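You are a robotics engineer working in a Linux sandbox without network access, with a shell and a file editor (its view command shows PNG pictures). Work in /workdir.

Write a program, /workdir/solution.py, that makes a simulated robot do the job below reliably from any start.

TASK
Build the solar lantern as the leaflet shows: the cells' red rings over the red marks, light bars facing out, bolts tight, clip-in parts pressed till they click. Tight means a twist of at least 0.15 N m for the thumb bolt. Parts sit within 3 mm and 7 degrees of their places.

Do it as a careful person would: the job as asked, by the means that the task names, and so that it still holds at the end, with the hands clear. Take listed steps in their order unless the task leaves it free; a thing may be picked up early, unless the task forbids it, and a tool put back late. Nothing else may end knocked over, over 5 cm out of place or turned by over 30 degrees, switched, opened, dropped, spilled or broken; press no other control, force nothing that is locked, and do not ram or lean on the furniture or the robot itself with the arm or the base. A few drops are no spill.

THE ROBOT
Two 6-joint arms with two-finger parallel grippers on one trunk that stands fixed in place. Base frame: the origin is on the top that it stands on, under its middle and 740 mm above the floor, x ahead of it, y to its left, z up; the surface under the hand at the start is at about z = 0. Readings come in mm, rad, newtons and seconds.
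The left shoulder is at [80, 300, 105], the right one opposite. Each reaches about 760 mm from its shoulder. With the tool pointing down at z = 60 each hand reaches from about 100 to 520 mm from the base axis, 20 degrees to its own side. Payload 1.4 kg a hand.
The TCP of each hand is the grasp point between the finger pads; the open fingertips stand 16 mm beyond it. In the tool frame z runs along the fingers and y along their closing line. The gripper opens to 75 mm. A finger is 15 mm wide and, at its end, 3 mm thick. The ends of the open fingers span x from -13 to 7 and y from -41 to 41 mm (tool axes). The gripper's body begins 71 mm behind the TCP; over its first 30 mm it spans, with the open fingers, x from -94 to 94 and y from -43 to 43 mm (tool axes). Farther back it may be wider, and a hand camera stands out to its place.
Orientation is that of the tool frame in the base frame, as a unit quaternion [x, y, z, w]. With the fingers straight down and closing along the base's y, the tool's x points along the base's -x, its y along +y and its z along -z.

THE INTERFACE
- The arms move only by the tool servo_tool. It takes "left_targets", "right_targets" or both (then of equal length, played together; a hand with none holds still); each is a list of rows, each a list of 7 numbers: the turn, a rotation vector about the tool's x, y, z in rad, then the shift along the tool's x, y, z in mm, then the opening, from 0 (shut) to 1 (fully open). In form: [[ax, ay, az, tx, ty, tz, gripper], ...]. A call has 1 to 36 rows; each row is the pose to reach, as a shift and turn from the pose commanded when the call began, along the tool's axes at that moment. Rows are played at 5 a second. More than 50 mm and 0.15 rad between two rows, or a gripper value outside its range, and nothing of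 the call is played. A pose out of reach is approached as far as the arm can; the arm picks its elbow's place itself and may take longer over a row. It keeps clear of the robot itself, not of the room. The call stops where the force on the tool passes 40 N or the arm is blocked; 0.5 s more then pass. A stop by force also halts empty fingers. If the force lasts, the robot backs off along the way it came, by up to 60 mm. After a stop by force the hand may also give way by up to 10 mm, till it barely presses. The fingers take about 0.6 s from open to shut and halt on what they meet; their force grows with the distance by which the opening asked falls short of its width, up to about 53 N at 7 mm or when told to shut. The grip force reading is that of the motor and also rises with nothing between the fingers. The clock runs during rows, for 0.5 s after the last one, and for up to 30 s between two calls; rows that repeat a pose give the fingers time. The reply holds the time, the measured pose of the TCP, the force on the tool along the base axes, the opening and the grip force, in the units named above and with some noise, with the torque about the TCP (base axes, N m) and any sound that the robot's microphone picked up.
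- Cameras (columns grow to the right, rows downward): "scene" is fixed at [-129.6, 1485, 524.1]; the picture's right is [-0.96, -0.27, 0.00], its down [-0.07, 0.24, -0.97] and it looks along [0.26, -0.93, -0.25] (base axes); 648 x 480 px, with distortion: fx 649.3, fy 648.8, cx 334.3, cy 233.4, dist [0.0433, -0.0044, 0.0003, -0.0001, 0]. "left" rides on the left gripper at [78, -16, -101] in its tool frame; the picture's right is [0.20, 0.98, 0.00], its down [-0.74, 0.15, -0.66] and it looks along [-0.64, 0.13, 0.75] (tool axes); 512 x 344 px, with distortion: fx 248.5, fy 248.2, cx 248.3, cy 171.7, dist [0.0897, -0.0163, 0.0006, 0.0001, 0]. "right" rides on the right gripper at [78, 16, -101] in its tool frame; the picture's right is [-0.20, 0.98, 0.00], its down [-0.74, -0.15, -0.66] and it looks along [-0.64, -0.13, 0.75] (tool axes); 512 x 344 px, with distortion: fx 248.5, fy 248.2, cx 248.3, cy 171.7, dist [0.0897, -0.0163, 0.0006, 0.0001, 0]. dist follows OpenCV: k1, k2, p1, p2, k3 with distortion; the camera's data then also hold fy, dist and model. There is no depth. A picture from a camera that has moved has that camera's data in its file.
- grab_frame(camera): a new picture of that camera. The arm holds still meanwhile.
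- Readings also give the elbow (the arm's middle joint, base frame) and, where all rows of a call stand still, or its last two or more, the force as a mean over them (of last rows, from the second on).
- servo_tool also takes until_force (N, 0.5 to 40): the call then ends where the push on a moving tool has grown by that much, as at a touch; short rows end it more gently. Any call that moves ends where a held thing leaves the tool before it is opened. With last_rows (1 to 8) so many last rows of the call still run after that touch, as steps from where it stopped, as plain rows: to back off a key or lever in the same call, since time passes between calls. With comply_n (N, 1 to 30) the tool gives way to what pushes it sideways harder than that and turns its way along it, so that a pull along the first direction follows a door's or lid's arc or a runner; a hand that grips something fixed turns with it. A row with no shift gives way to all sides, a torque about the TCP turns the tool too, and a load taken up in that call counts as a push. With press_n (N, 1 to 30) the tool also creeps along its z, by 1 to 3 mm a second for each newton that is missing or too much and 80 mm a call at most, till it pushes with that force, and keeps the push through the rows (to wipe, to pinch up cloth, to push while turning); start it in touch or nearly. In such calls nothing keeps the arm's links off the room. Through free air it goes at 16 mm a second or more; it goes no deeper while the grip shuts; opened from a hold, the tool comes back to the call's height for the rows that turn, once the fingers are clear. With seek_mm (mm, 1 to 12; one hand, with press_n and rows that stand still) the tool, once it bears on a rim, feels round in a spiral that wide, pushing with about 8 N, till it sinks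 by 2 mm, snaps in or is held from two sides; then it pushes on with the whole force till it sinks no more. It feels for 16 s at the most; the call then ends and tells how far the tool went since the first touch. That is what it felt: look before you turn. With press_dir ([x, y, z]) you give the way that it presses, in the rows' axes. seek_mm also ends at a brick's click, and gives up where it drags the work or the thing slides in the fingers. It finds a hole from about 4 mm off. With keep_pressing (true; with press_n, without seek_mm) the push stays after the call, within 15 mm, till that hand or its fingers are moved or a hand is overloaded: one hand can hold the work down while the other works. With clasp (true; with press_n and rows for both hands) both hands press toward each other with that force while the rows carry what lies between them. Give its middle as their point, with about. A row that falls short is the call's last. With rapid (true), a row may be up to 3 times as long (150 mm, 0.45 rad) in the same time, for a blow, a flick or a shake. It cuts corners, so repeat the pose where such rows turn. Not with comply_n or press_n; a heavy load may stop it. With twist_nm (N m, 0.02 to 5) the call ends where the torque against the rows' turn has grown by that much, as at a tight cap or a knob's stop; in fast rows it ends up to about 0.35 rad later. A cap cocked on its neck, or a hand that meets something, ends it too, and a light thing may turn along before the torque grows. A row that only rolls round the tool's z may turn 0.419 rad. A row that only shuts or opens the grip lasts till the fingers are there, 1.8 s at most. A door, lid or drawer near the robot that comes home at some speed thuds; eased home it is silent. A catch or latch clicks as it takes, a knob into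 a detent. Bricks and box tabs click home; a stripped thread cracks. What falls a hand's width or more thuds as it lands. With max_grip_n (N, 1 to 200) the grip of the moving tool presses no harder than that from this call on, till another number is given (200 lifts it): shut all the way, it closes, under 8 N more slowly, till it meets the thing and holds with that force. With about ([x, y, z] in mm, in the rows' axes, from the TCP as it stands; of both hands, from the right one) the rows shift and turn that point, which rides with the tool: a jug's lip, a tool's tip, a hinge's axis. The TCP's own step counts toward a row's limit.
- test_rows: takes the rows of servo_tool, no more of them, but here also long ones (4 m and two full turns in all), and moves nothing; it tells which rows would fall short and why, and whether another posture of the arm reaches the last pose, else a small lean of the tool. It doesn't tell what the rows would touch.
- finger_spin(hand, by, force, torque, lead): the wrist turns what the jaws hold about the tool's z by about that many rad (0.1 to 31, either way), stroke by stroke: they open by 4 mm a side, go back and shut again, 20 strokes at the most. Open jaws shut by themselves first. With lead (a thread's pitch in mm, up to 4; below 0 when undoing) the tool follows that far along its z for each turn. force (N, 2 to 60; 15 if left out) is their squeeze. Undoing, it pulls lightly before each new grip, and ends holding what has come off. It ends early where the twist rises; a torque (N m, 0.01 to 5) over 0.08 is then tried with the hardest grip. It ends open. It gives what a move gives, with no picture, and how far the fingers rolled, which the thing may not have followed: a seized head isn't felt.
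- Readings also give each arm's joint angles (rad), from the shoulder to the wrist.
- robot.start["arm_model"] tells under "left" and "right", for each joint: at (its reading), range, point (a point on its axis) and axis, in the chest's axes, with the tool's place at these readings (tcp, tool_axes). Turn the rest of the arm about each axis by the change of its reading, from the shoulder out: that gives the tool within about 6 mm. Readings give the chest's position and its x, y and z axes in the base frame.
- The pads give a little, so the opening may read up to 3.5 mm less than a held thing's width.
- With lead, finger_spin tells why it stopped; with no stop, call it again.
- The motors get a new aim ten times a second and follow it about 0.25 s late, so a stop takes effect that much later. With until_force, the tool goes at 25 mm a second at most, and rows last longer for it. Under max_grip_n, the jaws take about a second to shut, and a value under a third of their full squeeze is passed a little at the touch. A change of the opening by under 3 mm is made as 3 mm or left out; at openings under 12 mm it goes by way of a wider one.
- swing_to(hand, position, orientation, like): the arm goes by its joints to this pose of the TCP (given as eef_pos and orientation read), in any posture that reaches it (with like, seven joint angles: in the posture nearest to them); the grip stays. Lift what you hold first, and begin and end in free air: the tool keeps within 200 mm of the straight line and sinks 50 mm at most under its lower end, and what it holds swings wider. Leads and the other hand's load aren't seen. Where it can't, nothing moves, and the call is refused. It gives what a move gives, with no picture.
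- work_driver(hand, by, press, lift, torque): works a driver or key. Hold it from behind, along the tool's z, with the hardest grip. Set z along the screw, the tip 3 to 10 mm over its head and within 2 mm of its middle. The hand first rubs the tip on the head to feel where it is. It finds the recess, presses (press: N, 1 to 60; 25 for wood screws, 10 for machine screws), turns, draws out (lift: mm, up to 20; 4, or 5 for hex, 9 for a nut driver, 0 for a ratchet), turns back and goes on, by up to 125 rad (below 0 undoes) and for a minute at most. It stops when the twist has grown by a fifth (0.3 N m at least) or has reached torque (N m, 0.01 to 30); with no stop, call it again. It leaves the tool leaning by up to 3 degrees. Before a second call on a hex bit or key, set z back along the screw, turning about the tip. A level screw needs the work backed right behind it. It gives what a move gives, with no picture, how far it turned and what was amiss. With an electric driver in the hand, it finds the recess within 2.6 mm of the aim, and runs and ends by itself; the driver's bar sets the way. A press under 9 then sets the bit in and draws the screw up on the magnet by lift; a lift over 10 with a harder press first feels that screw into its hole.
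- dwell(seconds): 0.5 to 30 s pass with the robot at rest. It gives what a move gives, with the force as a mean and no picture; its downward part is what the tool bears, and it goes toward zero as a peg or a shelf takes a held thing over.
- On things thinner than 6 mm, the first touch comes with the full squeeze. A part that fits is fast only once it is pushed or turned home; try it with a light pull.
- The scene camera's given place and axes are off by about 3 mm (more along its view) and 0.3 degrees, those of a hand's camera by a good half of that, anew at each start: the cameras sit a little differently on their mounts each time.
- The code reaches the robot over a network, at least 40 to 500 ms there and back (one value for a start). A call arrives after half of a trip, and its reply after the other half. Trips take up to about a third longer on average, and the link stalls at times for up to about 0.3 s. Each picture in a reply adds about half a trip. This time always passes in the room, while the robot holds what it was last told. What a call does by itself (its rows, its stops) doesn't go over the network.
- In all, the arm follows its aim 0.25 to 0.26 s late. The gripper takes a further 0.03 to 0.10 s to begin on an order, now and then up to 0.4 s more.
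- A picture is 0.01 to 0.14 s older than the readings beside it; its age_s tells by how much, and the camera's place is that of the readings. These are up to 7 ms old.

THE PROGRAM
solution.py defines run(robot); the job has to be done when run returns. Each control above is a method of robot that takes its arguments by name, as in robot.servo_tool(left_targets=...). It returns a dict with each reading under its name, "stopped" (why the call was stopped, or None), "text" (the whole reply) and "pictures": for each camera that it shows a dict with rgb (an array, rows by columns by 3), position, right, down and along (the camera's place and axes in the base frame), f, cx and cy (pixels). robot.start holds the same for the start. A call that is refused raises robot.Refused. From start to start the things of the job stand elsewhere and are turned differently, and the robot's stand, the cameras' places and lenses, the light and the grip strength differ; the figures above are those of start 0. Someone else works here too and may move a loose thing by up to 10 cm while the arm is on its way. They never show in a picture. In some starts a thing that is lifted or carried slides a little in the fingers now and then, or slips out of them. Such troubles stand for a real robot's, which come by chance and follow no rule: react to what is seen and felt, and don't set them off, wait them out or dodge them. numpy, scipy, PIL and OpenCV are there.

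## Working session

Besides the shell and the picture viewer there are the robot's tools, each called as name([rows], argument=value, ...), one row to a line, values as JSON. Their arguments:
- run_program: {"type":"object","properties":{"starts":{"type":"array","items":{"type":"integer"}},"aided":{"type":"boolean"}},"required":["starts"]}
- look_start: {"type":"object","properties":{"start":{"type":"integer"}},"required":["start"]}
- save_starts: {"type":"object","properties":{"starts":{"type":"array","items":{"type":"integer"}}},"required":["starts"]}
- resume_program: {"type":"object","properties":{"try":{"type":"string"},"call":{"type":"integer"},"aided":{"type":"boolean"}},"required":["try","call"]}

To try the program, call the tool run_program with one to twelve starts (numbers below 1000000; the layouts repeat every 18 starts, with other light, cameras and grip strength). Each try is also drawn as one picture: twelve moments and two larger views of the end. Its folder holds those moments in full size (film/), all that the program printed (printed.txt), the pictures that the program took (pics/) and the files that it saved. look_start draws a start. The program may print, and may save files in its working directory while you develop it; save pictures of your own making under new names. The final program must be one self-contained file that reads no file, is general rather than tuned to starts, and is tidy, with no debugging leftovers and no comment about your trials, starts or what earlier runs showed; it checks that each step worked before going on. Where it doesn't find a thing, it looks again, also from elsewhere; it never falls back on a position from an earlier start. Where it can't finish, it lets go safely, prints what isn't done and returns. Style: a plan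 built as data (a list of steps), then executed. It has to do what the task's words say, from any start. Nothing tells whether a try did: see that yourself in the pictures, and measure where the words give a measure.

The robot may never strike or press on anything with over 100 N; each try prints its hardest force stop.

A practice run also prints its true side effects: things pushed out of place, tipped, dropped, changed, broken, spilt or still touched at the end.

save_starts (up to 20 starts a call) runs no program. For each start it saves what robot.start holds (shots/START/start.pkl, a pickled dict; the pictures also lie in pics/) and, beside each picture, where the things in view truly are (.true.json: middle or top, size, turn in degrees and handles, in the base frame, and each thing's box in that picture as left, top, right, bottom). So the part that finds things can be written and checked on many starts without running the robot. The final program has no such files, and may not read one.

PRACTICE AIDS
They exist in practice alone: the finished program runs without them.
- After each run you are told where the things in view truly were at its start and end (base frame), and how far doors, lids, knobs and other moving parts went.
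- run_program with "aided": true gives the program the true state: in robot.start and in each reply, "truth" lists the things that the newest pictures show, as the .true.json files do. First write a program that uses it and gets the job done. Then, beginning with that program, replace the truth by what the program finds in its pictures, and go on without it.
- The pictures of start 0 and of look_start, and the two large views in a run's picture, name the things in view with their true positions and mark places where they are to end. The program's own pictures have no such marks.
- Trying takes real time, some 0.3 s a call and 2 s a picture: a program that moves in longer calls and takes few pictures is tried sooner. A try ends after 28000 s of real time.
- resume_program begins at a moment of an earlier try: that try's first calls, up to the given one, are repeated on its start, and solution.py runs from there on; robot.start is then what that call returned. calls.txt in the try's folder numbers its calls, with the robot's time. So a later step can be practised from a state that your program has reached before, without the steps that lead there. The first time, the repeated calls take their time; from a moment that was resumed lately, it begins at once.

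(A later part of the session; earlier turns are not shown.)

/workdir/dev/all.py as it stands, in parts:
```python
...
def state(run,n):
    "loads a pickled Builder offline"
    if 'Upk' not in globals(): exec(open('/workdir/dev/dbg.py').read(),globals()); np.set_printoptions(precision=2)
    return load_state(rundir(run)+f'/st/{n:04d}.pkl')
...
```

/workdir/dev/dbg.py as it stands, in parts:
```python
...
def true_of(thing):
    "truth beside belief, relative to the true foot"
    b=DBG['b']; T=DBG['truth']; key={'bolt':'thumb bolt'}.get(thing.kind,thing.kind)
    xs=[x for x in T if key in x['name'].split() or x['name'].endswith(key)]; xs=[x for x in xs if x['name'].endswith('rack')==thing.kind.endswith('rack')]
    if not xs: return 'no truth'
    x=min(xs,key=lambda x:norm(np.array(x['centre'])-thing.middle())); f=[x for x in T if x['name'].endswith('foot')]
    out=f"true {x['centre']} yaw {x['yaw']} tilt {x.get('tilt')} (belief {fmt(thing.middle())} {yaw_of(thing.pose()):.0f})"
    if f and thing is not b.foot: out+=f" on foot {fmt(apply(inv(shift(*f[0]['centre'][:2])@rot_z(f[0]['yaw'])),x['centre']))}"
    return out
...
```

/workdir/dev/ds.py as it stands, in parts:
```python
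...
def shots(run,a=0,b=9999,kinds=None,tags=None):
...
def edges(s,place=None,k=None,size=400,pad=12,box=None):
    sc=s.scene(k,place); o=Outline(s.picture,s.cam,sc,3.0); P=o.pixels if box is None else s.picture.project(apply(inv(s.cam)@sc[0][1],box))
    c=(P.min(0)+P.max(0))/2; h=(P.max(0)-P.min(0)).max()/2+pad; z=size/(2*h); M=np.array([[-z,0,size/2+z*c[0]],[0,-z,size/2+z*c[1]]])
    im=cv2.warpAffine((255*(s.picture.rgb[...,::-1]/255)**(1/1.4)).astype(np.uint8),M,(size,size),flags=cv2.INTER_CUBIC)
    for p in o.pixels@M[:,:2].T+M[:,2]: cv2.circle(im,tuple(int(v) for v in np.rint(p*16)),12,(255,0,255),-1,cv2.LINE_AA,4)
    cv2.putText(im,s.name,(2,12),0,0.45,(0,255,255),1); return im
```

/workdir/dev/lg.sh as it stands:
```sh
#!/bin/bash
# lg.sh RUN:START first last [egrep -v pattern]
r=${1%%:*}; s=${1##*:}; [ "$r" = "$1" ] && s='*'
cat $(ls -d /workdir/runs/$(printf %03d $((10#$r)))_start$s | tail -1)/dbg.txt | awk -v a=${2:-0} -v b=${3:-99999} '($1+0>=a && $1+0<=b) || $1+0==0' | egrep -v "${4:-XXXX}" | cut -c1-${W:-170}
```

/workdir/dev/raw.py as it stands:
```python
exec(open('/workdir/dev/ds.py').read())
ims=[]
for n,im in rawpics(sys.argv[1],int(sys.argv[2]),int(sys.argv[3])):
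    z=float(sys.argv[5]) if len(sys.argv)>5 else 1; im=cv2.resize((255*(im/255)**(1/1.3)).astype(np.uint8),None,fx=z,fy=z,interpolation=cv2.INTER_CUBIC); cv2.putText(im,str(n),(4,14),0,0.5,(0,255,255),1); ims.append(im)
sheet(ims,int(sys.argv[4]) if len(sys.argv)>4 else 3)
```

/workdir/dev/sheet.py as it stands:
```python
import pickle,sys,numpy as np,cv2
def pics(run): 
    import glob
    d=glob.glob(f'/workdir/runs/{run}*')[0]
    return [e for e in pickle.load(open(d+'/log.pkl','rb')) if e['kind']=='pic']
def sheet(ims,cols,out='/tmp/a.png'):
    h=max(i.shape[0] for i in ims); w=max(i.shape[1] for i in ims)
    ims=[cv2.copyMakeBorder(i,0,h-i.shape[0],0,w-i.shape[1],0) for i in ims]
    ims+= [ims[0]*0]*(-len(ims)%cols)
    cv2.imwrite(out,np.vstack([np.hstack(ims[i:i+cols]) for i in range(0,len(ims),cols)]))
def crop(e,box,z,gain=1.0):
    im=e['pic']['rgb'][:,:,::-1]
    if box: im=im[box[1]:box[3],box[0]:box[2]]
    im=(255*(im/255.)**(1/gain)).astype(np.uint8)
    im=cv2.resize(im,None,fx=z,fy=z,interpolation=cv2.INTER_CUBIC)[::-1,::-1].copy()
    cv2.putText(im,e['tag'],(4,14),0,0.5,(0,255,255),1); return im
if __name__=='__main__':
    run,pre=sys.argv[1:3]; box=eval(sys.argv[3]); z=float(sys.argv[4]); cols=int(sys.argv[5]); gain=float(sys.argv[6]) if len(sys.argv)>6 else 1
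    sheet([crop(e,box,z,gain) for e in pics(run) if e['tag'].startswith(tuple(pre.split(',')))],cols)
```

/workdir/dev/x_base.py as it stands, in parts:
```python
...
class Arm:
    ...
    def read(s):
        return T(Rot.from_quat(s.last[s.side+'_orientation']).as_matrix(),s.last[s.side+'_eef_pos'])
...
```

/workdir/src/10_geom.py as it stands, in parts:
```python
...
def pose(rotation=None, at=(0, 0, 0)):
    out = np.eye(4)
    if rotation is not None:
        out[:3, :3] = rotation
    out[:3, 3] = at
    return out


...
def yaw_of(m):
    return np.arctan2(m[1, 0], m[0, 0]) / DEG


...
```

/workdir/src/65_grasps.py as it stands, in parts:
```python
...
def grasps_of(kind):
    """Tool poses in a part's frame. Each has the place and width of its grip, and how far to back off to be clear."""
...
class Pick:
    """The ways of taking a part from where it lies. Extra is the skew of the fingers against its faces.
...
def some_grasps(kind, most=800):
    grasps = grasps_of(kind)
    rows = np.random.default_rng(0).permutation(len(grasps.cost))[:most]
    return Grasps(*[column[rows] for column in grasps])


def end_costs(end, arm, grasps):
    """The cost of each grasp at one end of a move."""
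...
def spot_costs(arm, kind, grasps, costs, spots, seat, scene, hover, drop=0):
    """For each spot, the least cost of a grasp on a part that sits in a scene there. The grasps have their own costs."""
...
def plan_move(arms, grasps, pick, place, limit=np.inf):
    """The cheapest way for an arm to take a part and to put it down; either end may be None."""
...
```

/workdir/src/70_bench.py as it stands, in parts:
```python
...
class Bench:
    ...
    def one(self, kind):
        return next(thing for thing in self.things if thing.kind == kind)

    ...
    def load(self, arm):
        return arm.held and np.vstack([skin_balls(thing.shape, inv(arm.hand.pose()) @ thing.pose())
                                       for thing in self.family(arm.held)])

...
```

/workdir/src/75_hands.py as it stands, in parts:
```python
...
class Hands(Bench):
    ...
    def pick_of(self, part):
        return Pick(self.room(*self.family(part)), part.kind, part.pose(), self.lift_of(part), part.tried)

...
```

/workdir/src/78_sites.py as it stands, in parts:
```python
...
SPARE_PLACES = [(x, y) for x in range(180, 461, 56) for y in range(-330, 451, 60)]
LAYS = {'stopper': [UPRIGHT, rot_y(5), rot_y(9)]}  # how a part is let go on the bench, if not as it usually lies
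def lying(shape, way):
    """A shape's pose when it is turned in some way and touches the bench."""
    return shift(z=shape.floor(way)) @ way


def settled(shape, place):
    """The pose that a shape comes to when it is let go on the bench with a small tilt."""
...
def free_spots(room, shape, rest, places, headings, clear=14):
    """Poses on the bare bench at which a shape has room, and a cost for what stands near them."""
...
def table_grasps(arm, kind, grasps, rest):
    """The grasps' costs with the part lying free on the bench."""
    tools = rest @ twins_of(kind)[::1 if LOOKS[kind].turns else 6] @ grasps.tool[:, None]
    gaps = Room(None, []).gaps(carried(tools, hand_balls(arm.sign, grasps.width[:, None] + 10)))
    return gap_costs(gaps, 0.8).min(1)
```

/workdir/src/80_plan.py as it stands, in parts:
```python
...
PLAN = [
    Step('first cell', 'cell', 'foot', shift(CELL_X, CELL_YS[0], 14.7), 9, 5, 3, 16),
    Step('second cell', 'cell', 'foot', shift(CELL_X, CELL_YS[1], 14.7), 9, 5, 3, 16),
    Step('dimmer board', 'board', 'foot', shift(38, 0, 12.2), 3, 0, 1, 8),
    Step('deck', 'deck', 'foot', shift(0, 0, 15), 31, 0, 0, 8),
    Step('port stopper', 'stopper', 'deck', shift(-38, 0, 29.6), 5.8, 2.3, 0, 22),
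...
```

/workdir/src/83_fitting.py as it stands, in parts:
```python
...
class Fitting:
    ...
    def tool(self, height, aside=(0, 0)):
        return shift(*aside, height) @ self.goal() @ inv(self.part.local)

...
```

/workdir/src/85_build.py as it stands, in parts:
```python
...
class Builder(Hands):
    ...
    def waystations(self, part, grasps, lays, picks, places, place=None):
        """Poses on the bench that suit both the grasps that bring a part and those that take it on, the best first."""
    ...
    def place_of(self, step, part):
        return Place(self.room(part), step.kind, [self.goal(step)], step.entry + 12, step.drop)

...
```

View /tmp/a.png

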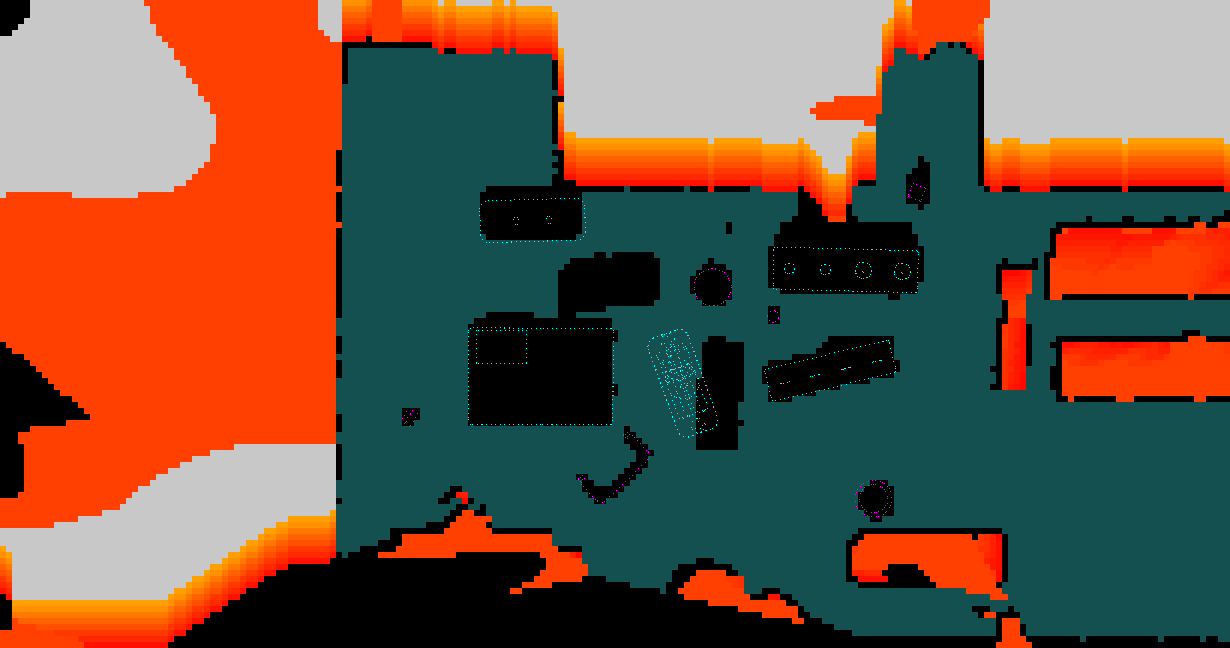

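```bash
cd /workdir && cat > /tmp/t1.py <<'E'
exec(open('/workdir/dev/all.py').read())
b=state('23:7',180)
step=PLAN[4]; part=b.one('stopper')
grasps=some_grasps('stopper'); print(len(grasps_of('stopper').cost))
pick,place=b.pick_of(part),b.place_of(step,part)
picks, places = (np.array([grasps.cost + end_costs(end, arm, grasps) for arm in b.arms]) for end in (pick, place))
lays = [lying(part.shape, way) for way in LAYS.get(part.kind, part.looks.rests[:1])]
def desc(G,rows): return sorted((int(G.width[r]),round(np.degrees(np.arctan2(G.tool[r][0,2],-G.tool[r][2,2]))),round(np.degrees(np.arcsin(G.tool[r][1,2])))) for r in rows)
print('picks',desc(grasps,np.flatnonzero(np.isfinite(picks[0]))))
for lay in lays: print('lay',desc(grasps,np.flatnonzero(np.isfinite(table_grasps(b.arms[0],'stopper',grasps,lay)))))
t=time.time(); print(len(list(b.waystations(part, grasps, lays, picks, places, place))),time.time()-t)
onward = np.full(len(grasps.cost), np.inf)
for lay in lays:
    last = table_grasps(b.arms[0], part.kind, grasps, settled(part.shape, lay)) + places.min(0)
    onward = np.minimum(onward, table_grasps(b.arms[0], part.kind, grasps, lay) + last.min())
now = settled(part.shape, pose(part.pose()[:3, :3]))
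print('onward',desc(grasps,np.flatnonzero(np.isfinite(onward))))
print('now',desc(grasps,np.flatnonzero(np.isfinite(table_grasps(b.arms[0],'stopper',grasps,now)))))
onward[np.isfinite(picks).any(0)] = np.inf
print(len(list(b.waystations(part, grasps, [now], picks, [grasps.cost + onward] * 2))))
E
python3 /tmp/t1.py
```

```text
600
picks [(20, -96, 0), (20, -90, 0), (20, -90, 0), (20, -90, 0), (20, -84, 0), (20, -84, 0), (20, -78, 0), (20, -78, 0), (20, -72, 0), (20, -72, 0), (20, -66, 0), (20, -66, 0)]
lay [(12, 0, -48), (12, 0, -48), (12, 0, -48), (12, 0, -42), (12, 0, -42), (12, 0, -42), (12, 0, -36), (12, 0, -36), (12, 0, -36), (12, 0, -30), (12, 0, -30), (12, 0, -30), (12, 0, -24), (12, 0, -24), (12, 0, -24), (12, 0, -18), (12, 0, -18), (12, 0, -18), (12, 0, -12), (12, 0, -12), (12, 0, -12), (12, 0, -6), (12, 0, -6), (12, 0, -6), (12, 0, 0), (12, 0, 0), (12, 0, 0), (12, 0, 0), (12, 0, 6), (12, 0, 6), (12, 0, 6), (12, 0, 12), (12, 0, 12), (12, 0, 12), (12, 0, 18), (12, 0, 18), (12, 0, 18), (12, 0, 24), (12, 0, 24), (12, 0, 24), (12, 0, 30), (12, 0, 30), (12, 0, 30), (12, 0, 36), (12, 0, 36), (12, 0, 36), (20, -36, 0), (20, -36, 0), (20, -36, 0), (20, -30, 0), (20, -30, 0), (20, -30, 0), (20, -24, 0), (20, -24, 0), (20, -24, 0), (20, -18, 0), (20, -18, 0), (20, -18, 0), (20, -12, 0), (20, -12, 0), (20, -12, 0), (20, -6, 0), (20, -6, 0), (20, -6, 0), (20, 0, 0), (20, 0, 0), (20, 0, 0), (20, 0, 0), (20, 6, 0), (20, 6, 0), (20, 6, 0), (20, 12, 0), (20, 12, 0), (20, 12, 0), (20, 18, 0), (20, 18, 0), (20, 18, 0), (20, 24, 0), (20, 24, 0), (20, 24, 0), (20, 30, 0), (20, 30, 0), (20, 30, 0), (20, 36, 0), (20, 36, 0), (20, 36, 0), (20, 42, 0), (20, 42, 0), (20, 42, 0), (20, 48, 0), (20, 48, 0), (20, 48, 0)]
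lay [(12, 0, -48), (12, 0, -48), (12, 0, -48), (12, 0, -42), (12, 0, -42), (12, 0, -42), (12, 0, -36), (12, 0, -36), (12, 0, -36), (12, 0, -30), (12, 0, -30), (12, 0, -30), (12, 0, -24), (12, 0, -24), (12, 0, -24), (12, 0, -18), (12, 0, -18), (12, 0, -18), (12, 0, -12), (12, 0, -12), (12, 0, -12), (12, 0, -6), (12, 0, -6), (12, 0, -6), (12, 0, 0), (12, 0, 0), (12, 0, 0), (12, 0, 6), (12, 0, 6), (12, 0, 6), (12, 0, 12), (12, 0, 12), (12, 0, 12), (12, 0, 18), (12, 0, 18), (12, 0, 18), (12, 0, 24), (12, 0, 24), (12, 0, 24), (12, 0, 30), (12, 0, 30), (12, 0, 30), (12, 0, 36), (12, 0, 36), (12, 0, 36), (20, -42, 0), (20, -42, 0), (20, -42, 0), (20, -36, 0), (20, -36, 0), (20, -36, 0), (20, -30, 0), (20, -30, 0), (20, -30, 0), (20, -24, 0), (20, -24, 0), (20, -24, 0), (20, -18, 0), (20, -18, 0), (20, -18, 0), (20, -12, 0), (20, -12, 0), (20, -12, 0), (20, -6, 0), (20, -6, 0), (20, -6, 0), (20, -6, 0), (20, 0, 0), (20, 0, 0), (20, 0, 0), (20, 6, 0), (20, 6, 0), (20, 6, 0), (20, 6, 0), (20, 12, 0), (20, 12, 0), (20, 12, 0), (20, 18, 0), (20, 18, 0), (20, 18, 0), (20, 24, 0), (20, 24, 0), (20, 24, 0), (20, 30, 0), (20, 30, 0), (20, 30, 0), (20, 36, 0), (20, 36, 0), (20, 36, 0), (20, 42, 0), (20, 42, 0), (20, 42, 0), (20, 48, 0), (20, 48, 0), (20, 48, 0), (20, 54, 0), (20, 54, 0)]
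lay [(12, 0, -48), (12, 0, -48), (12, 0, -48), (12, 0, -42), (12, 0, -42), (12, 0, -42), (12, 0, -36), (12, 0, -36), (12, 0, -36), (12, 0, -30), (12, 0, -30), (12, 0, -30), (12, 0, -24), (12, 0, -24), (12, 0, -24), (12, 0, -18), (12, 0, -18), (12, 0, -18), (12, 0, -12), (12, 0, -12), (12, 0, -12), (12, 0, -6), (12, 0, -6), (12, 0, -6), (12, 0, 0), (12, 0, 0), (12, 0, 0), (12, 0, 6), (12, 0, 6), (12, 0, 6), (12, 0, 12), (12, 0, 12), (12, 0, 12), (12, 0, 18), (12, 0, 18), (12, 0, 18), (12, 0, 24), (12, 0, 24), (12, 0, 24), (12, 0, 30), (12, 0, 30), (12, 0, 30), (12, 0, 36), (12, 0, 36), (20, -42, 0), (20, -42, 0), (20, -42, 0), (20, -36, 0), (20, -36, 0), (20, -36, 0), (20, -30, 0), (20, -30, 0), (20, -30, 0), (20, -24, 0), (20, -24, 0), (20, -24, 0), (20, -18, 0), (20, -18, 0), (20, -18, 0), (20, -12, 0), (20, -12, 0), (20, -12, 0), (20, -12, 0), (20, -6, 0), (20, -6, 0), (20, -6, 0), (20, -6, 0), (20, 0, 0), (20, 0, 0), (20, 0, 0), (20, 6, 0), (20, 6, 0), (20, 6, 0), (20, 6, 0), (20, 12, 0), (20, 12, 0), (20, 12, 0), (20, 12, 0), (20, 18, 0), (20, 18, 0), (20, 18, 0), (20, 24, 0), (20, 24, 0), (20, 24, 0), (20, 30, 0), (20, 30, 0), (20, 30, 0), (20, 36, 0), (20, 36, 0), (20, 36, 0), (20, 42, 0), (20, 42, 0), (20, 42, 0), (20, 48, 0), (20, 48, 0), (20, 48, 0), (20, 54, 0), (20, 54, 0), (20, 54, 0)]
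0 0.6230735778808594
onward [(12, 0, -48), (12, 0, -48), (12, 0, -48), (12, 0, -42), (12, 0, -42), (12, 0, -42), (12, 0, -36), (12, 0, -36), (12, 0, -36), (12, 0, -30), (12, 0, -30), (12, 0, -30), (12, 0, -24), (12, 0, -24), (12, 0, -24), (12, 0, -18), (12, 0, -18), (12, 0, -18), (12, 0, -12), (12, 0, -12), (12, 0, -12), (12, 0, -6), (12, 0, -6), (12, 0, -6), (12, 0, 0), (12, 0, 0), (12, 0, 0), (12, 0, 0), (12, 0, 6), (12, 0, 6), (12, 0, 6), (12, 0, 12), (12, 0, 12), (12, 0, 12), (12, 0, 18), (12, 0, 18), (12, 0, 18), (12, 0, 24), (12, 0, 24), (12, 0, 24), (12, 0, 30), (12, 0, 30), (12, 0, 30), (12, 0, 36), (12, 0, 36), (12, 0, 36), (20, -42, 0), (20, -42, 0), (20, -42, 0), (20, -36, 0), (20, -36, 0), (20, -36, 0), (20, -30, 0), (20, -30, 0), (20, -30, 0), (20, -24, 0), (20, -24, 0), (20, -24, 0), (20, -18, 0), (20, -18, 0), (20, -18, 0), (20, -12, 0), (20, -12, 0), (20, -12, 0), (20, -12, 0), (20, -6, 0), (20, -6, 0), (20, -6, 0), (20, -6, 0), (20, 0, 0), (20, 0, 0), (20, 0, 0), (20, 0, 0), (20, 6, 0), (20, 6, 0), (20, 6, 0), (20, 6, 0), (20, 12, 0), (20, 12, 0), (20, 12, 0), (20, 12, 0), (20, 18, 0), (20, 18, 0), (20, 18, 0), (20, 24, 0), (20, 24, 0), (20, 24, 0), (20, 30, 0), (20, 30, 0), (20, 30, 0), (20, 36, 0), (20, 36, 0), (20, 36, 0), (20, 42, 0), (20, 42, 0), (20, 42, 0), (20, 48, 0), (20, 48, 0), (20, 48, 0), (20, 54, 0), (20, 54, 0), (20, 54, 0)]
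now [(20, -126, 0), (20, -120, 0), (20, -114, 0), (20, -114, 0), (20, -108, 0), (20, -108, 0), (20, -102, 0), (20, -102, 0), (20, -96, 0), (20, -96, 0), (20, -90, 0), (20, -90, 0), (20, -90, 0), (20, -84, 0), (20, -84, 0), (20, -78, 0), (20, -78, 0), (20, -72, 0), (20, -72, 0), (20, -66, 0), (20, -66, 0), (20, -60, 0), (20, -54, 0), (20, -48, 0), (20, 54, 0), (20, 60, 0), (20, 66, 0), (20, 66, 0), (20, 72, 0), (20, 72, 0), (20, 78, 0), (20, 78, 0), (20, 84, 0), (20, 84, 0), (20, 90, 0), (20, 90, 0), (20, 90, 0), (20, 96, 0), (20, 96, 0), (20, 102, 0), (20, 102, 0), (20, 108, 0), (20, 108, 0), (20, 114, 0), (20, 114, 0), (20, 120, 0), (20, 126, 0), (20, 132, 0)]
0
```

```bash
cd /workdir && cat >> /tmp/t1.py <<'E'
print('-----')
room=b.room(part)
frames, costs = free_spots(room, part.shape, now, SPARE_PLACES, range(0, 360, 30), 18); print(len(frames))
A=np.min([spot_costs(arm, part.kind, grasps, own, frames, now, [], 22) for arm, own in zip(b.arms, picks)], 0)
Bs=[spot_costs(arm, part.kind, grasps, grasps.cost+onward, frames, now, [], 22) for arm in b.arms]
print(np.isfinite(A).sum(),[np.isfinite(x).sum() for x in Bs],[np.isfinite(A+x).sum() for x in Bs])
rows=np.flatnonzero(np.isfinite(A+np.min(Bs,0)))
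for r in rows[:40]:
    goal=frames[r]@now
    m=plan_move(b.arms, grasps._replace(cost=grasps.cost+onward), Pick(room,'stopper',settled(part.shape,goal),22), None)
    print(frames[r][:2,3],round(yaw_of(frames[r])),round(A[r],1),[round(x[r],1) for x in Bs],round(costs[r],1),m and round(m.cost,1))
E
python3 /tmp/t1.py | sed -n '/-----/,$p'
```

```text
-----
455
236 [np.int64(209), np.int64(137)] [np.int64(169), np.int64(53)]
[ 180. -210.] 180 6.8 [np.float64(11.6), np.float64(11.0)] 2.6 None
[ 180. -210.] -150 6.6 [np.float64(11.5), np.float64(10.9)] 3.2 11.2
[ 180. -150.] 120 5.6 [np.float64(inf), np.float64(10.9)] 0.3 None
[ 180. -150.] 150 5.7 [np.float64(10.8), np.float64(inf)] 0.1 None
[ 180. -150.] 180 6.0 [np.float64(11.5), np.float64(inf)] 0.1 None
[ 180. -150.] -150 6.1 [np.float64(11.5), np.float64(11.2)] 0.1 None
[ 180. -150.] -120 6.1 [np.float64(11.5), np.float64(10.8)] 0.2 None
[ 180. -150.] -90 5.9 [np.float64(11.5), np.float64(10.8)] 0.5 None
[ 180. -150.] -60 5.7 [np.float64(10.8), np.float64(inf)] 0.7 None
[180. -90.] 120 5.6 [np.float64(inf), np.float64(11.0)] 0.1 None
[180. -90.] 150 5.5 [np.float64(10.8), np.float64(inf)] 0.2 None
[180. -90.] 180 5.5 [np.float64(11.5), np.float64(inf)] 0.2 None
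[180. -90.] -150 5.6 [np.float64(11.6), np.float64(inf)] 0.2 None
[180. -90.] -120 5.6 [np.float64(11.6), np.float64(11.0)] 0.1 None
[180. -90.] -90 5.5 [np.float64(11.5), np.float64(10.8)] 0.0 None
[180. -90.] -60 5.5 [np.float64(10.8), np.float64(10.9)] 0.0 None
[180. -30.] 120 5.6 [np.float64(inf), np.float64(11.2)] 3.3 None
[180. -30.] 150 5.5 [np.float64(10.8), np.float64(inf)] 3.4 None
[180. -30.] 180 5.5 [np.float64(10.9), np.float64(inf)] 3.3 None
[180. -30.] -150 5.5 [np.float64(12.0), np.float64(inf)] 3.1 None
[180. -30.] -90 5.5 [np.float64(11.6), np.float64(10.8)] 2.5 None
[180. -30.] -60 5.5 [np.float64(10.8), np.float64(10.8)] 2.3 None
[180. -30.] -30 5.5 [np.float64(10.9), np.float64(12.2)] 2.2 None
[180.  30.] 120 5.6 [np.float64(11.0), np.float64(inf)] 4.0 None
[180.  30.] 150 5.5 [np.float64(10.8), np.float64(inf)] 3.9 None
[180.  30.] 180 5.5 [np.float64(10.8), np.float64(inf)] 3.7 None
[180.  30.] -90 5.5 [np.float64(inf), np.float64(11.0)] 3.0 None
[180.  30.] -60 5.5 [np.float64(10.8), np.float64(10.8)] 3.0 None
[180.  30.] -30 5.5 [np.float64(10.8), np.float64(11.6)] 3.1 None
[180. 210.] 0 6.0 [np.float64(10.8), np.float64(11.5)] 2.5 None
[180. 210.] 150 6.3 [np.float64(10.8), np.float64(inf)] 1.7 None
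[180. 210.] 180 5.8 [np.float64(10.9), np.float64(inf)] 1.6 None
[180. 210.] -30 5.7 [np.float64(11.5), np.float64(11.6)] 2.5 None
[180. 270.] 0 6.9 [np.float64(11.3), np.float64(11.6)] 3.1 None
[180. 270.] 30 7.3 [np.float64(10.8), np.float64(11.6)] 2.8 None
[180. 270.] 180 7.0 [np.float64(10.8), np.float64(inf)] 3.1 13.8
[180. 270.] -150 7.0 [np.float64(11.1), np.float64(inf)] 3.4 None
[180. 270.] -30 6.0 [np.float64(inf), np.float64(11.7)] 3.4 None
[180. 330.] 0 6.0 [np.float64(inf), np.float64(11.8)] 4.7 None
[180. 330.] 30 6.9 [np.float64(11.2), np.float64(11.7)] 4.4 11.6
```

```bash
cd /workdir && python3 - <<'E'
import json,glob
for s in (9,13):
    T={}
    for f in glob.glob(f'shots/{s}/pics/*.true.json')+glob.glob(f'shots/{s}/*.true.json'):
        d=json.load(open(f)); d=d if isinstance(d,list) else d.get('things',d)
        for x in d: T[(x['name'],tuple(x['centre']))]=x
    print(s,[(k[0].split()[-1],k[1],v['yaw']) for k,v in T.items() if 'handle' in k[0] or 'roof' in k[0] or 'tray' in k[0] or 'deck' in k[0]])
E
python3 dev/raw.py 23:9 5 56 5 0.68
```

```text
9 [('deck', (416.0, 613.0, 20.0), -82.0), ('roof', (558.0, 497.0, 8.0), -70.0)]
13 [('deck', (376.0, 469.0, 20.0), -92.0), ('roof', (453.0, 442.0, 8.0), -92.0)]
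```

View /tmp/a.png

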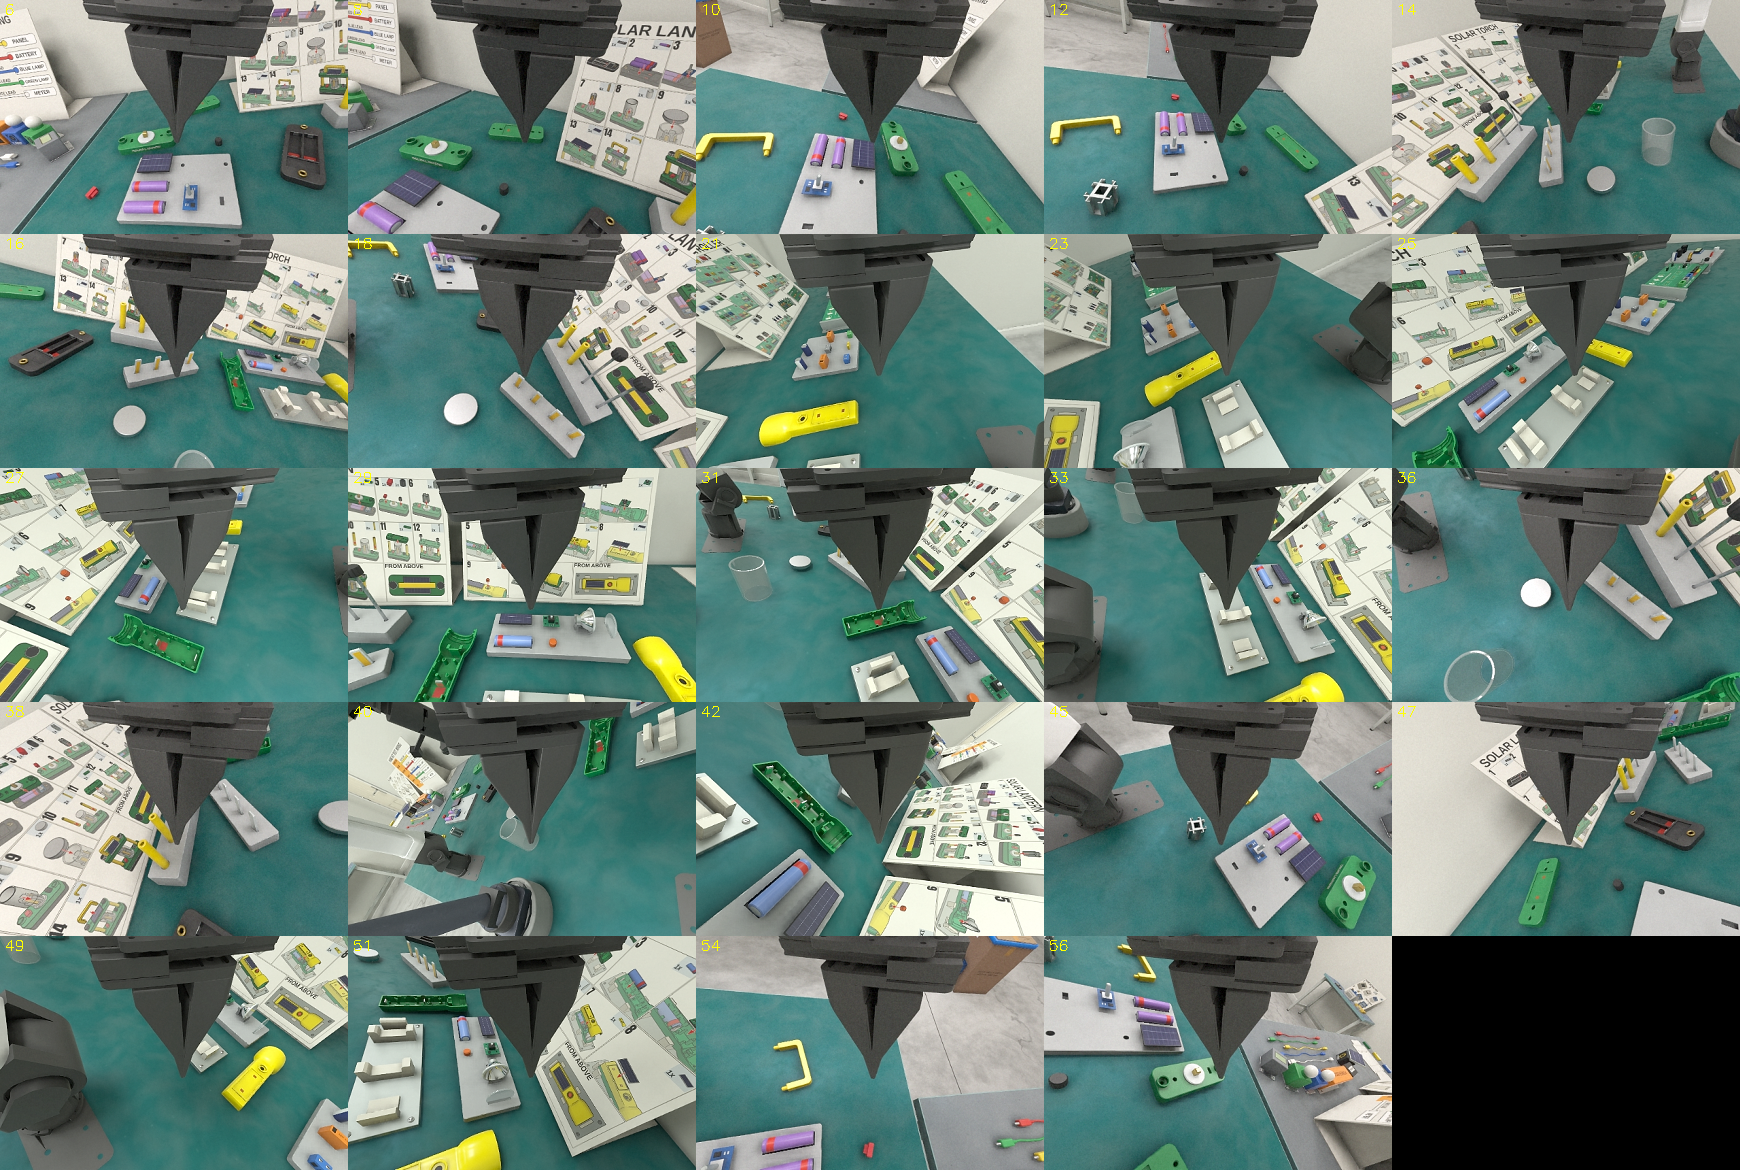

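```bash
cd /workdir && cat dev/ds.py dev/t_find.py; for s in 1 2 3 4 5 6 10; do echo "== $s"; W=150 dev/lg.sh 23:$s 0 9999 | grep -E "take bar|SETBACK|release" | awk '/take bar/{f=1} /take (globe|disc)/{f=0} f' | head -24 | sed -e 's/no truth//' -e 's/true .*//' | cut -c1-110 | awk '!/release/ || p {print} {p=/take bar/}' | head -14; done
```

```text
exec(open('/workdir/dev/all.py').read())
@functools.cache
def picmap(d):
    calls=[c[0] for c in pickle.load(open(d+'/log.pkl','rb')) if c[1]=='grab_frame']
    files=sorted((f for f in glob.glob(d+'/pics/*.png') if not f.split('/')[-1].startswith('000')),key=lambda f:int(f.split('/')[-1].split('_')[0]))
    return dict(zip(calls[::-1],files[::-1]))
def rawpics(run,a,b): return [(n,cv2.imread(f)[::-1,::-1].copy()) for n,f in sorted(picmap(rundir(run)).items()) if a<=n<=b]
def calls(run,a,b): return [c for c in pickle.load(open(rundir(run)+'/log.pkl','rb')) if a<=c[0]<=b]
class Shot:
    def __init__(s,f):
        s.name=f.split('/')[-3][:3]+':'+f.split('/')[-1][:-4]; d=s.d=pickle.load(open(f,'rb')); fo,c,di=d['lens']
        rgb=np.load(f[:-3]+'npz')['rgb'] if 'pic' not in d else cv2.imread(picmap(f.rsplit('/',2)[0])[d['pic']])[...,::-1]
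        s.picture=Picture(dict(rgb=rgb,f=fo[0],fy=fo[1],cx=c[0],cy=c[1],dist=di)); s.cam=d['cam']
        for shape,place in hand_shapes(d['hand'],d['width']): s.picture.hidden|=s.picture.silhouette(shape,inv(s.cam)@place,2)
        s.k=next((i for i,t in enumerate(d['things']) if np.allclose(t[1],d['last']) and t[2]),None); s.kind=d['things'][s.k][0] if s.k is not None else None
    def scene(s,k=None,place=None):
        k=s.k if k is None else k; T=s.d['things']; sh=lambda kind:foot_shape([(14.4,-11.1),(14.4,11.1)]) if kind=='foot' else SHAPES[kind]
        return [(sh(T[k][0]),T[k][1] if place is None else place)]+[(sh(t[0]),t[1]) for i,t in enumerate(T) if i!=k]+hand_shapes(s.d['hand'],s.d['width'])+hand_shapes(*s.d['other'])
    def side(s,size=200,k=None,place=None,tag=''):
        sc=s.scene(k,place); pic=s.picture; P=pic.project(apply(inv(s.cam)@sc[0][1],sc[0][0].skin)); c=(P.min(0)+P.max(0))/2; h=(P.max(0)-P.min(0)).max()/2+8
        g=np.linspace(h,-h,size); px=np.stack(np.meshgrid(g,g),-1)+c
        real=lookup(pic.rgb,px,cv2.INTER_CUBIC); col=trace(sc,s.cam[:3,3],pic.rays(px)@s.cam[:3,:3].T)[1].reshape(size,size,3)
        im=np.clip(np.vstack([real,col])[...,::-1],0,255).astype(np.uint8).copy(); cv2.putText(im,s.name[4:]+tag,(2,12),0,0.45,(0,255,255),1); return im
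def shots(run,a=0,b=9999,kinds=None,tags=None):
    out=[]
    for f in sorted(glob.glob(rundir(run)+'/ov/*.pkl')):
        n=f.split('/')[-1][:-4]
        if a<=int(n[:4])<=b and (not tags or n.split('_')[2] in tags):
            d=pickle.load(open(f,'rb'))
            if kinds and not any(t[0] in kinds and t[2] and np.allclose(t[1],d['last']) for t in d['things']): continue
            s=Shot(f)
            if s.kind and s.picture.shows(s.picture.project(apply(inv(s.cam)@d['last'],SHAPES[s.kind].middle))): out.append(s)
    return out
if sys.argv[0].endswith('ds.py') and len(sys.argv)>3:
    S=shots(sys.argv[1],int(sys.argv[2]),int(sys.argv[3]),sys.argv[4].split(',') if len(sys.argv)>4 else None)
    sheet([s.side(int(sys.argv[6]) if len(sys.argv)>6 else 230) for s in S],int(sys.argv[5]) if len(sys.argv)>5 else 7)
def refit(s,doubt,k=None,place=None,dice=np.random.default_rng(0)):
    sc=s.scene(k,place); t=Stub(); t.shape=sc[0][0]; t.pose=lambda:sc[0][1]
    o=Outline(s.picture,s.cam,sc,3.0)
    if len(o)<10: return None,0,0
    tw,m=rough_fit(o,inv(s.cam)@sc[0][1],doubt+Eyes.slack(t,s.cam,1.5),dice)
    f=fine_fit(s.picture,s.cam,sc,sc[0][1]@step_of(tw),9*doubt+Eyes.slack(t,s.cam,8))
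    if f is None: return None,0,0
    sc[0]=sc[0][0],f.place
    return f,likeness(s.picture,s.cam,sc,(1,.7,.45)),m
def edges(s,place=None,k=None,size=400,pad=12,box=None):
    sc=s.scene(k,place); o=Outline(s.picture,s.cam,sc,3.0); P=o.pixels if box is None else s.picture.project(apply(inv(s.cam)@sc[0][1],box))
    c=(P.min(0)+P.max(0))/2; h=(P.max(0)-P.min(0)).max()/2+pad; z=size/(2*h); M=np.array([[-z,0,size/2+z*c[0]],[0,-z,size/2+z*c[1]]])
    im=cv2.warpAffine((255*(s.picture.rgb[...,::-1]/255)**(1/1.4)).astype(np.uint8),M,(size,size),flags=cv2.INTER_CUBIC)
    for p in o.pixels@M[:,:2].T+M[:,2]: cv2.circle(im,tuple(int(v) for v in np.rint(p*16)),12,(255,0,255),-1,cv2.LINE_AA,4)
    cv2.putText(im,s.name,(2,12),0,0.45,(0,255,255),1); return im
exec(open('/workdir/dev/all.py').read())
for s in [int(a) for a in sys.argv[1:]]:
    log=survey_log(s); R=Stub(); R.start=log[0][2]; b=Bench(R); views=[]; A={a.side:a for a in b.arms}; t0=time.time()
    for n,k,r in log[1:]:
        if n=='grab_frame': [a.settle() for a in b.arms]; views.append(View(A[k['camera']],r['pictures'][k['camera']]))
        else: [a.take_reading(r) for a in A.values()]
    b.look_over=lambda:views; b.survey(); T=truths(log); out=[]
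    for t in b.things[:12]:
        x=[x for x in T if x['name'].endswith(t.kind)]
        e=f"{norm(t.middle()[:2]-x[0]['centre'][:2]):.0f}" if x and t.known else '?' if t.known else 'MISSING'
        if x and t.known and t.looks.turns and t.kind not in('stopper','handle'):
            c=360/t.looks.turns; e+=f"/{(yaw_of(t.pose())-x[0]['yaw']+c/2)%c-c/2:.0f}"
        out.append(f"{t.kind[:4]} {e}")
    print(s,f'{time.time()-t0:.0f}s',' '.join(out),'|',' '.join(f'{t.kind[0]}{t.lead:.2f}' for t in b.things if t.kind in('deck','cell','bar')),[m[0]>0 for m in b.marks],flush=True)
== 1
258 take bar right c3.7 w3 | lean 6 x0 o21 c0.8 | lean 6 x0 o15 c1.0 
282 release [0.7 0.8 0.2 0.3 0.1 0.3]
287 take bar right c4.9 w3 | lean 12 x0 o21 c0.7 | lean 12 x15 o15 c2.3 
309 release [-1.1 -0.4 13.9 0.  0.2 0.1]
314 take bar right c4.0 w3 | lean 6 x0 o21 c0.6 | lean 6 x0 o15 c1.5 
347 release [0.5 2.1 1.6 0.4 -0. -0.2]
352 SETBACK the bar does not sit right
352 take bar right c6.3 w12 | lean 11 x0 o30 c1.1 | lean 12 x15 o24 c2.1 
360 SETBACK the fingers missed the bar
362 take bar right c5.2 w3 | lean 37 x0 o21 c1.1 | lean 36 x0 o15 c1.4 
385 release [0.5 -0.3 0.8 -0.1 -0.2 -0.1]
390 take bar right c4.9 w3 | lean 6 x0 o21 c0.7 | lean 6 x15 o15 c2.4 
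405 SETBACK the bar does not lie in the fingers as planned
410 SETBACK the bar does not lie in the fingers as planned
== 2
324 take bar right c3.8 w3 | lean 6 x0 o21 c0.7 | lean 6 x0 o15 c1.2 
350 release [-0.2 0.5 -1.  0. -0.1 -0. ]
355 take bar right c5.1 w3 | lean 12 x0 o21 c0.8 | lean 12 x15 o15 c2.8 
376 release [0.5 1.2 12.3 -0. -0.  0.1]
381 take bar right c4.8 w3 | lean 18 x0 o21 c0.7 | lean 18 x0 o15 c1.8 
417 release [-0.8 -2.5 2.1 -0.4 -0. -0.2]
426 SETBACK the bar is not in its place
== 3
283 take bar right c3.7 w3 | lean 6 x0 o21 c0.6 | lean 6 x0 o15 c1.1 
315 release [-0.5 -0.7 -0.9 0. -0. -0. ]
320 take bar right c4.5 w3 | lean 6 x0 o21 c0.7 | lean 6 x7 o15 c2.2 
345 release [-0.2 1.  4.3 0.  0.1 0.2]
350 take bar right c4.4 w3 | lean 6 x0 o21 c0.6 | lean 6 x0 o15 c1.9 
365 SETBACK the bar does not lie in the fingers as planned
370 SETBACK the bar does not lie in the fingers as planned
378 SETBACK the bar does not lie in the fingers as planned
386 SETBACK the bar is not where it was
== 4
304 take bar right c3.6 w3 | lean 6 x0 o21 c0.6 | lean 6 x0 o15 c1.1 
326 release [-0.4 0.4 1.9 0.1 0. -0.1]
331 take bar right c4.2 w3 | lean 12 x0 o21 c0.7 | lean 12 x7 o15 c1.9 
346 SETBACK the bar does not lie in the fingers as planned
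379 SETBACK the bar does not sit right
379 take bar right c4.8 w3 | lean 13 x0 o21 c1.3 | lean 12 x7 o15 c1.9 
392 SETBACK the fingers missed the bar
== 5
279 take bar right c4.0 w12 | lean 12 x0 o30 c0.7 | lean 12 x7 o24 c1.5 
314 release [0.7 -1.1 5.5 -0.1 0. -0.2]
319 take bar right c5.0 w3 | lean 6 x0 o21 c0.7 | lean 6 x15 o15 c2.5 
339 release [-0.6 0. 12.9 0.  0.1 -0.1]
344 take bar right c4.6 w3 | lean 24 x0 o21 c0.7 | lean 24 x0 o15 c1.3 
367 release [0.4 -0.6 0.8 0.1 -0.3 0.2]
372 take bar right c4.8 w3 | lean 12 x0 o21 c0.6 | lean 12 x7 o15 c1.9 
403 release [0. -1.5 7.4 -0. -0.  0.3]
733 SETBACK the panel does not sit right
748 SETBACK the panel does not lie in the fingers as planned
== 6
335 take bar right c3.5 w3 | lean 6 x0 o21 c0.6 | lean 6 x0 o15 c1.0 
360 release [-0.3 -0.5 -1.5 -0.1 0.1 0.3]
365 take bar right c4.2 w3 | lean 0 x0 o21 c0.7 | lean 0 x0 o15 c1.6 
379 SETBACK the bar does not lie in the fingers as planned
390 SETBACK the bar does not lie in the fingers as planned
408 take bar right c4.3 w3 | lean 12 x0 o21 c0.7 | lean 12 x7 o15 c2.1 
427 SETBACK the bar does not lie in the fingers as planned
446 take bar right c4.9 w3 | lean 6 x0 o21 c0.6 | lean 6 x15 o15 c2.4 
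476 release [-0.7 1.3 11. -0.  0.1 0.1]
== 10
283 take bar right c3.8 w3 | lean 6 x0 o21 c0.7 | lean 6 x0 o15 c1.2 
313 release [1.7 -0.8 -1.1 -0. -0.2 -0.1]
318 take bar right c5.0 w3 | lean 12 x0 o21 c1.1 | lean 12 x7 o15 c2.4 
352 release [0.6 -0.5 9. -0.1 -0.3 0.1]
357 take bar right c4.6 w3 | lean 12 x0 o21 c0.6 | lean 12 x0 o15 c2.0 
385 release [1.3 0.9 0.1 0.2 -0.1 0.1]
390 take bar right c4.7 w3 | lean 18 x0 o21 c0.7 | lean 18 x7 o15 c2.1 
412 release [0.6 -0.2 5.1 0. -0.1 0.3]
```

```bash
cd /workdir && W=170 dev/lg.sh 23:3 350 380 | cut -c1-150; python3 - <<'E'
import sys; sys.argv=['x']
exec(open('/workdir/dev/ds.py').read())
ims=[]
for run,a,b in (('23:3',350,371),('23:5',279,312),('23:6',365,391)):
    for s in shots(run,a,b):
        ks=[i for i,t in enumerate(s.d['things']) if t[0]=='bar' and t[2]]
        if ks: 
            try: ims.append(edges(s,k=ks[0],size=240,pad=25))
            except Exception as e: pass
sheet(ims,7)
E
```

```text
350 see l foot 0.56 [-1.1 0.3 -0. -0. -0.1 -0.1]; deck 0.77; core 0.83; bar 0.52 [0.5 -0.1 -1.1 0.1 0.6 -0.1]
350 misfit [0.58 -1.01]  true [298.0, -52.0, 70.0] yaw 50.0 tilt 0 (belief [296.1 -50.3 69.1] 51) on foot [9.9 -0.9 70. ]
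350 STATE before light bar 3 t=615 cpu=98
350 take bar right c4.4 w3 | lean 6 x0 o21 c0.6 | lean 6 x0 o15 c1.9 true [327.0, -281.0, 29.0] yaw -96.0 tilt 0 (belief [323.3 -280.8  29. ] -97) on 
352 see r bar rack 0.84; bar 0.61 [-0.9 2.1 0. -2. -0.7 -0.4]
358 see r bar 0.53 [-2.8 0.9 -3.8 1. 10.5 -0.4]
358 held w 2.0 true [329.0, -281.0, 67.0] yaw -97.0 tilt 2 (belief [326.3 -278.8  63.4] -97) on foot [180.8 -156.4  67. ]
364 see r bar 0.48 [-1.4 -0.  1.3 0. -1.1 0.1]; deck 0.72 [-1.3 -0.2 -0.2 0.1 0.2 0.2]; core 0.80
363 see l deck 0.78; core 0.83; bar 0.53 [-0.5 -0.3 0.9 0.2 0.  1.1]
365 SETBACK the bar does not lie in the fingers as planned
369 see r bar 0.48; deck 0.74; core 0.82
368 see l deck 0.77 [0.6 1.6 0.2 0.1 0. 0. ]; core 0.80; bar 0.48 [-6.3 -0.6 -5.7 0.  2.5 0.8]
370 SETBACK the bar does not lie in the fingers as planned
374 see r bar 0.39 [-1.  0.1 -0.8 0.2 0.9 0.1]; deck 0.75 [-1. -1. -0.1 -0.  0.  0. ]; core 0.82
373 see l deck 0.80; core 0.82; bar 0.49
377 see r bar 0.42; deck 0.72; core 0.83
376 see l foot 0.66; deck 0.76; core 0.87; bar 0.60 [10.5 -0.4  3.  -0.5 -10.9  0.5]
378 SETBACK the bar does not lie in the fingers as planned
378 put aside right bar
378 lay down right c0.4 w3 | - | lean 5 x0 o15 c0.4 [235.8 -208.7  59.6]
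380 see r bar 0.68
```

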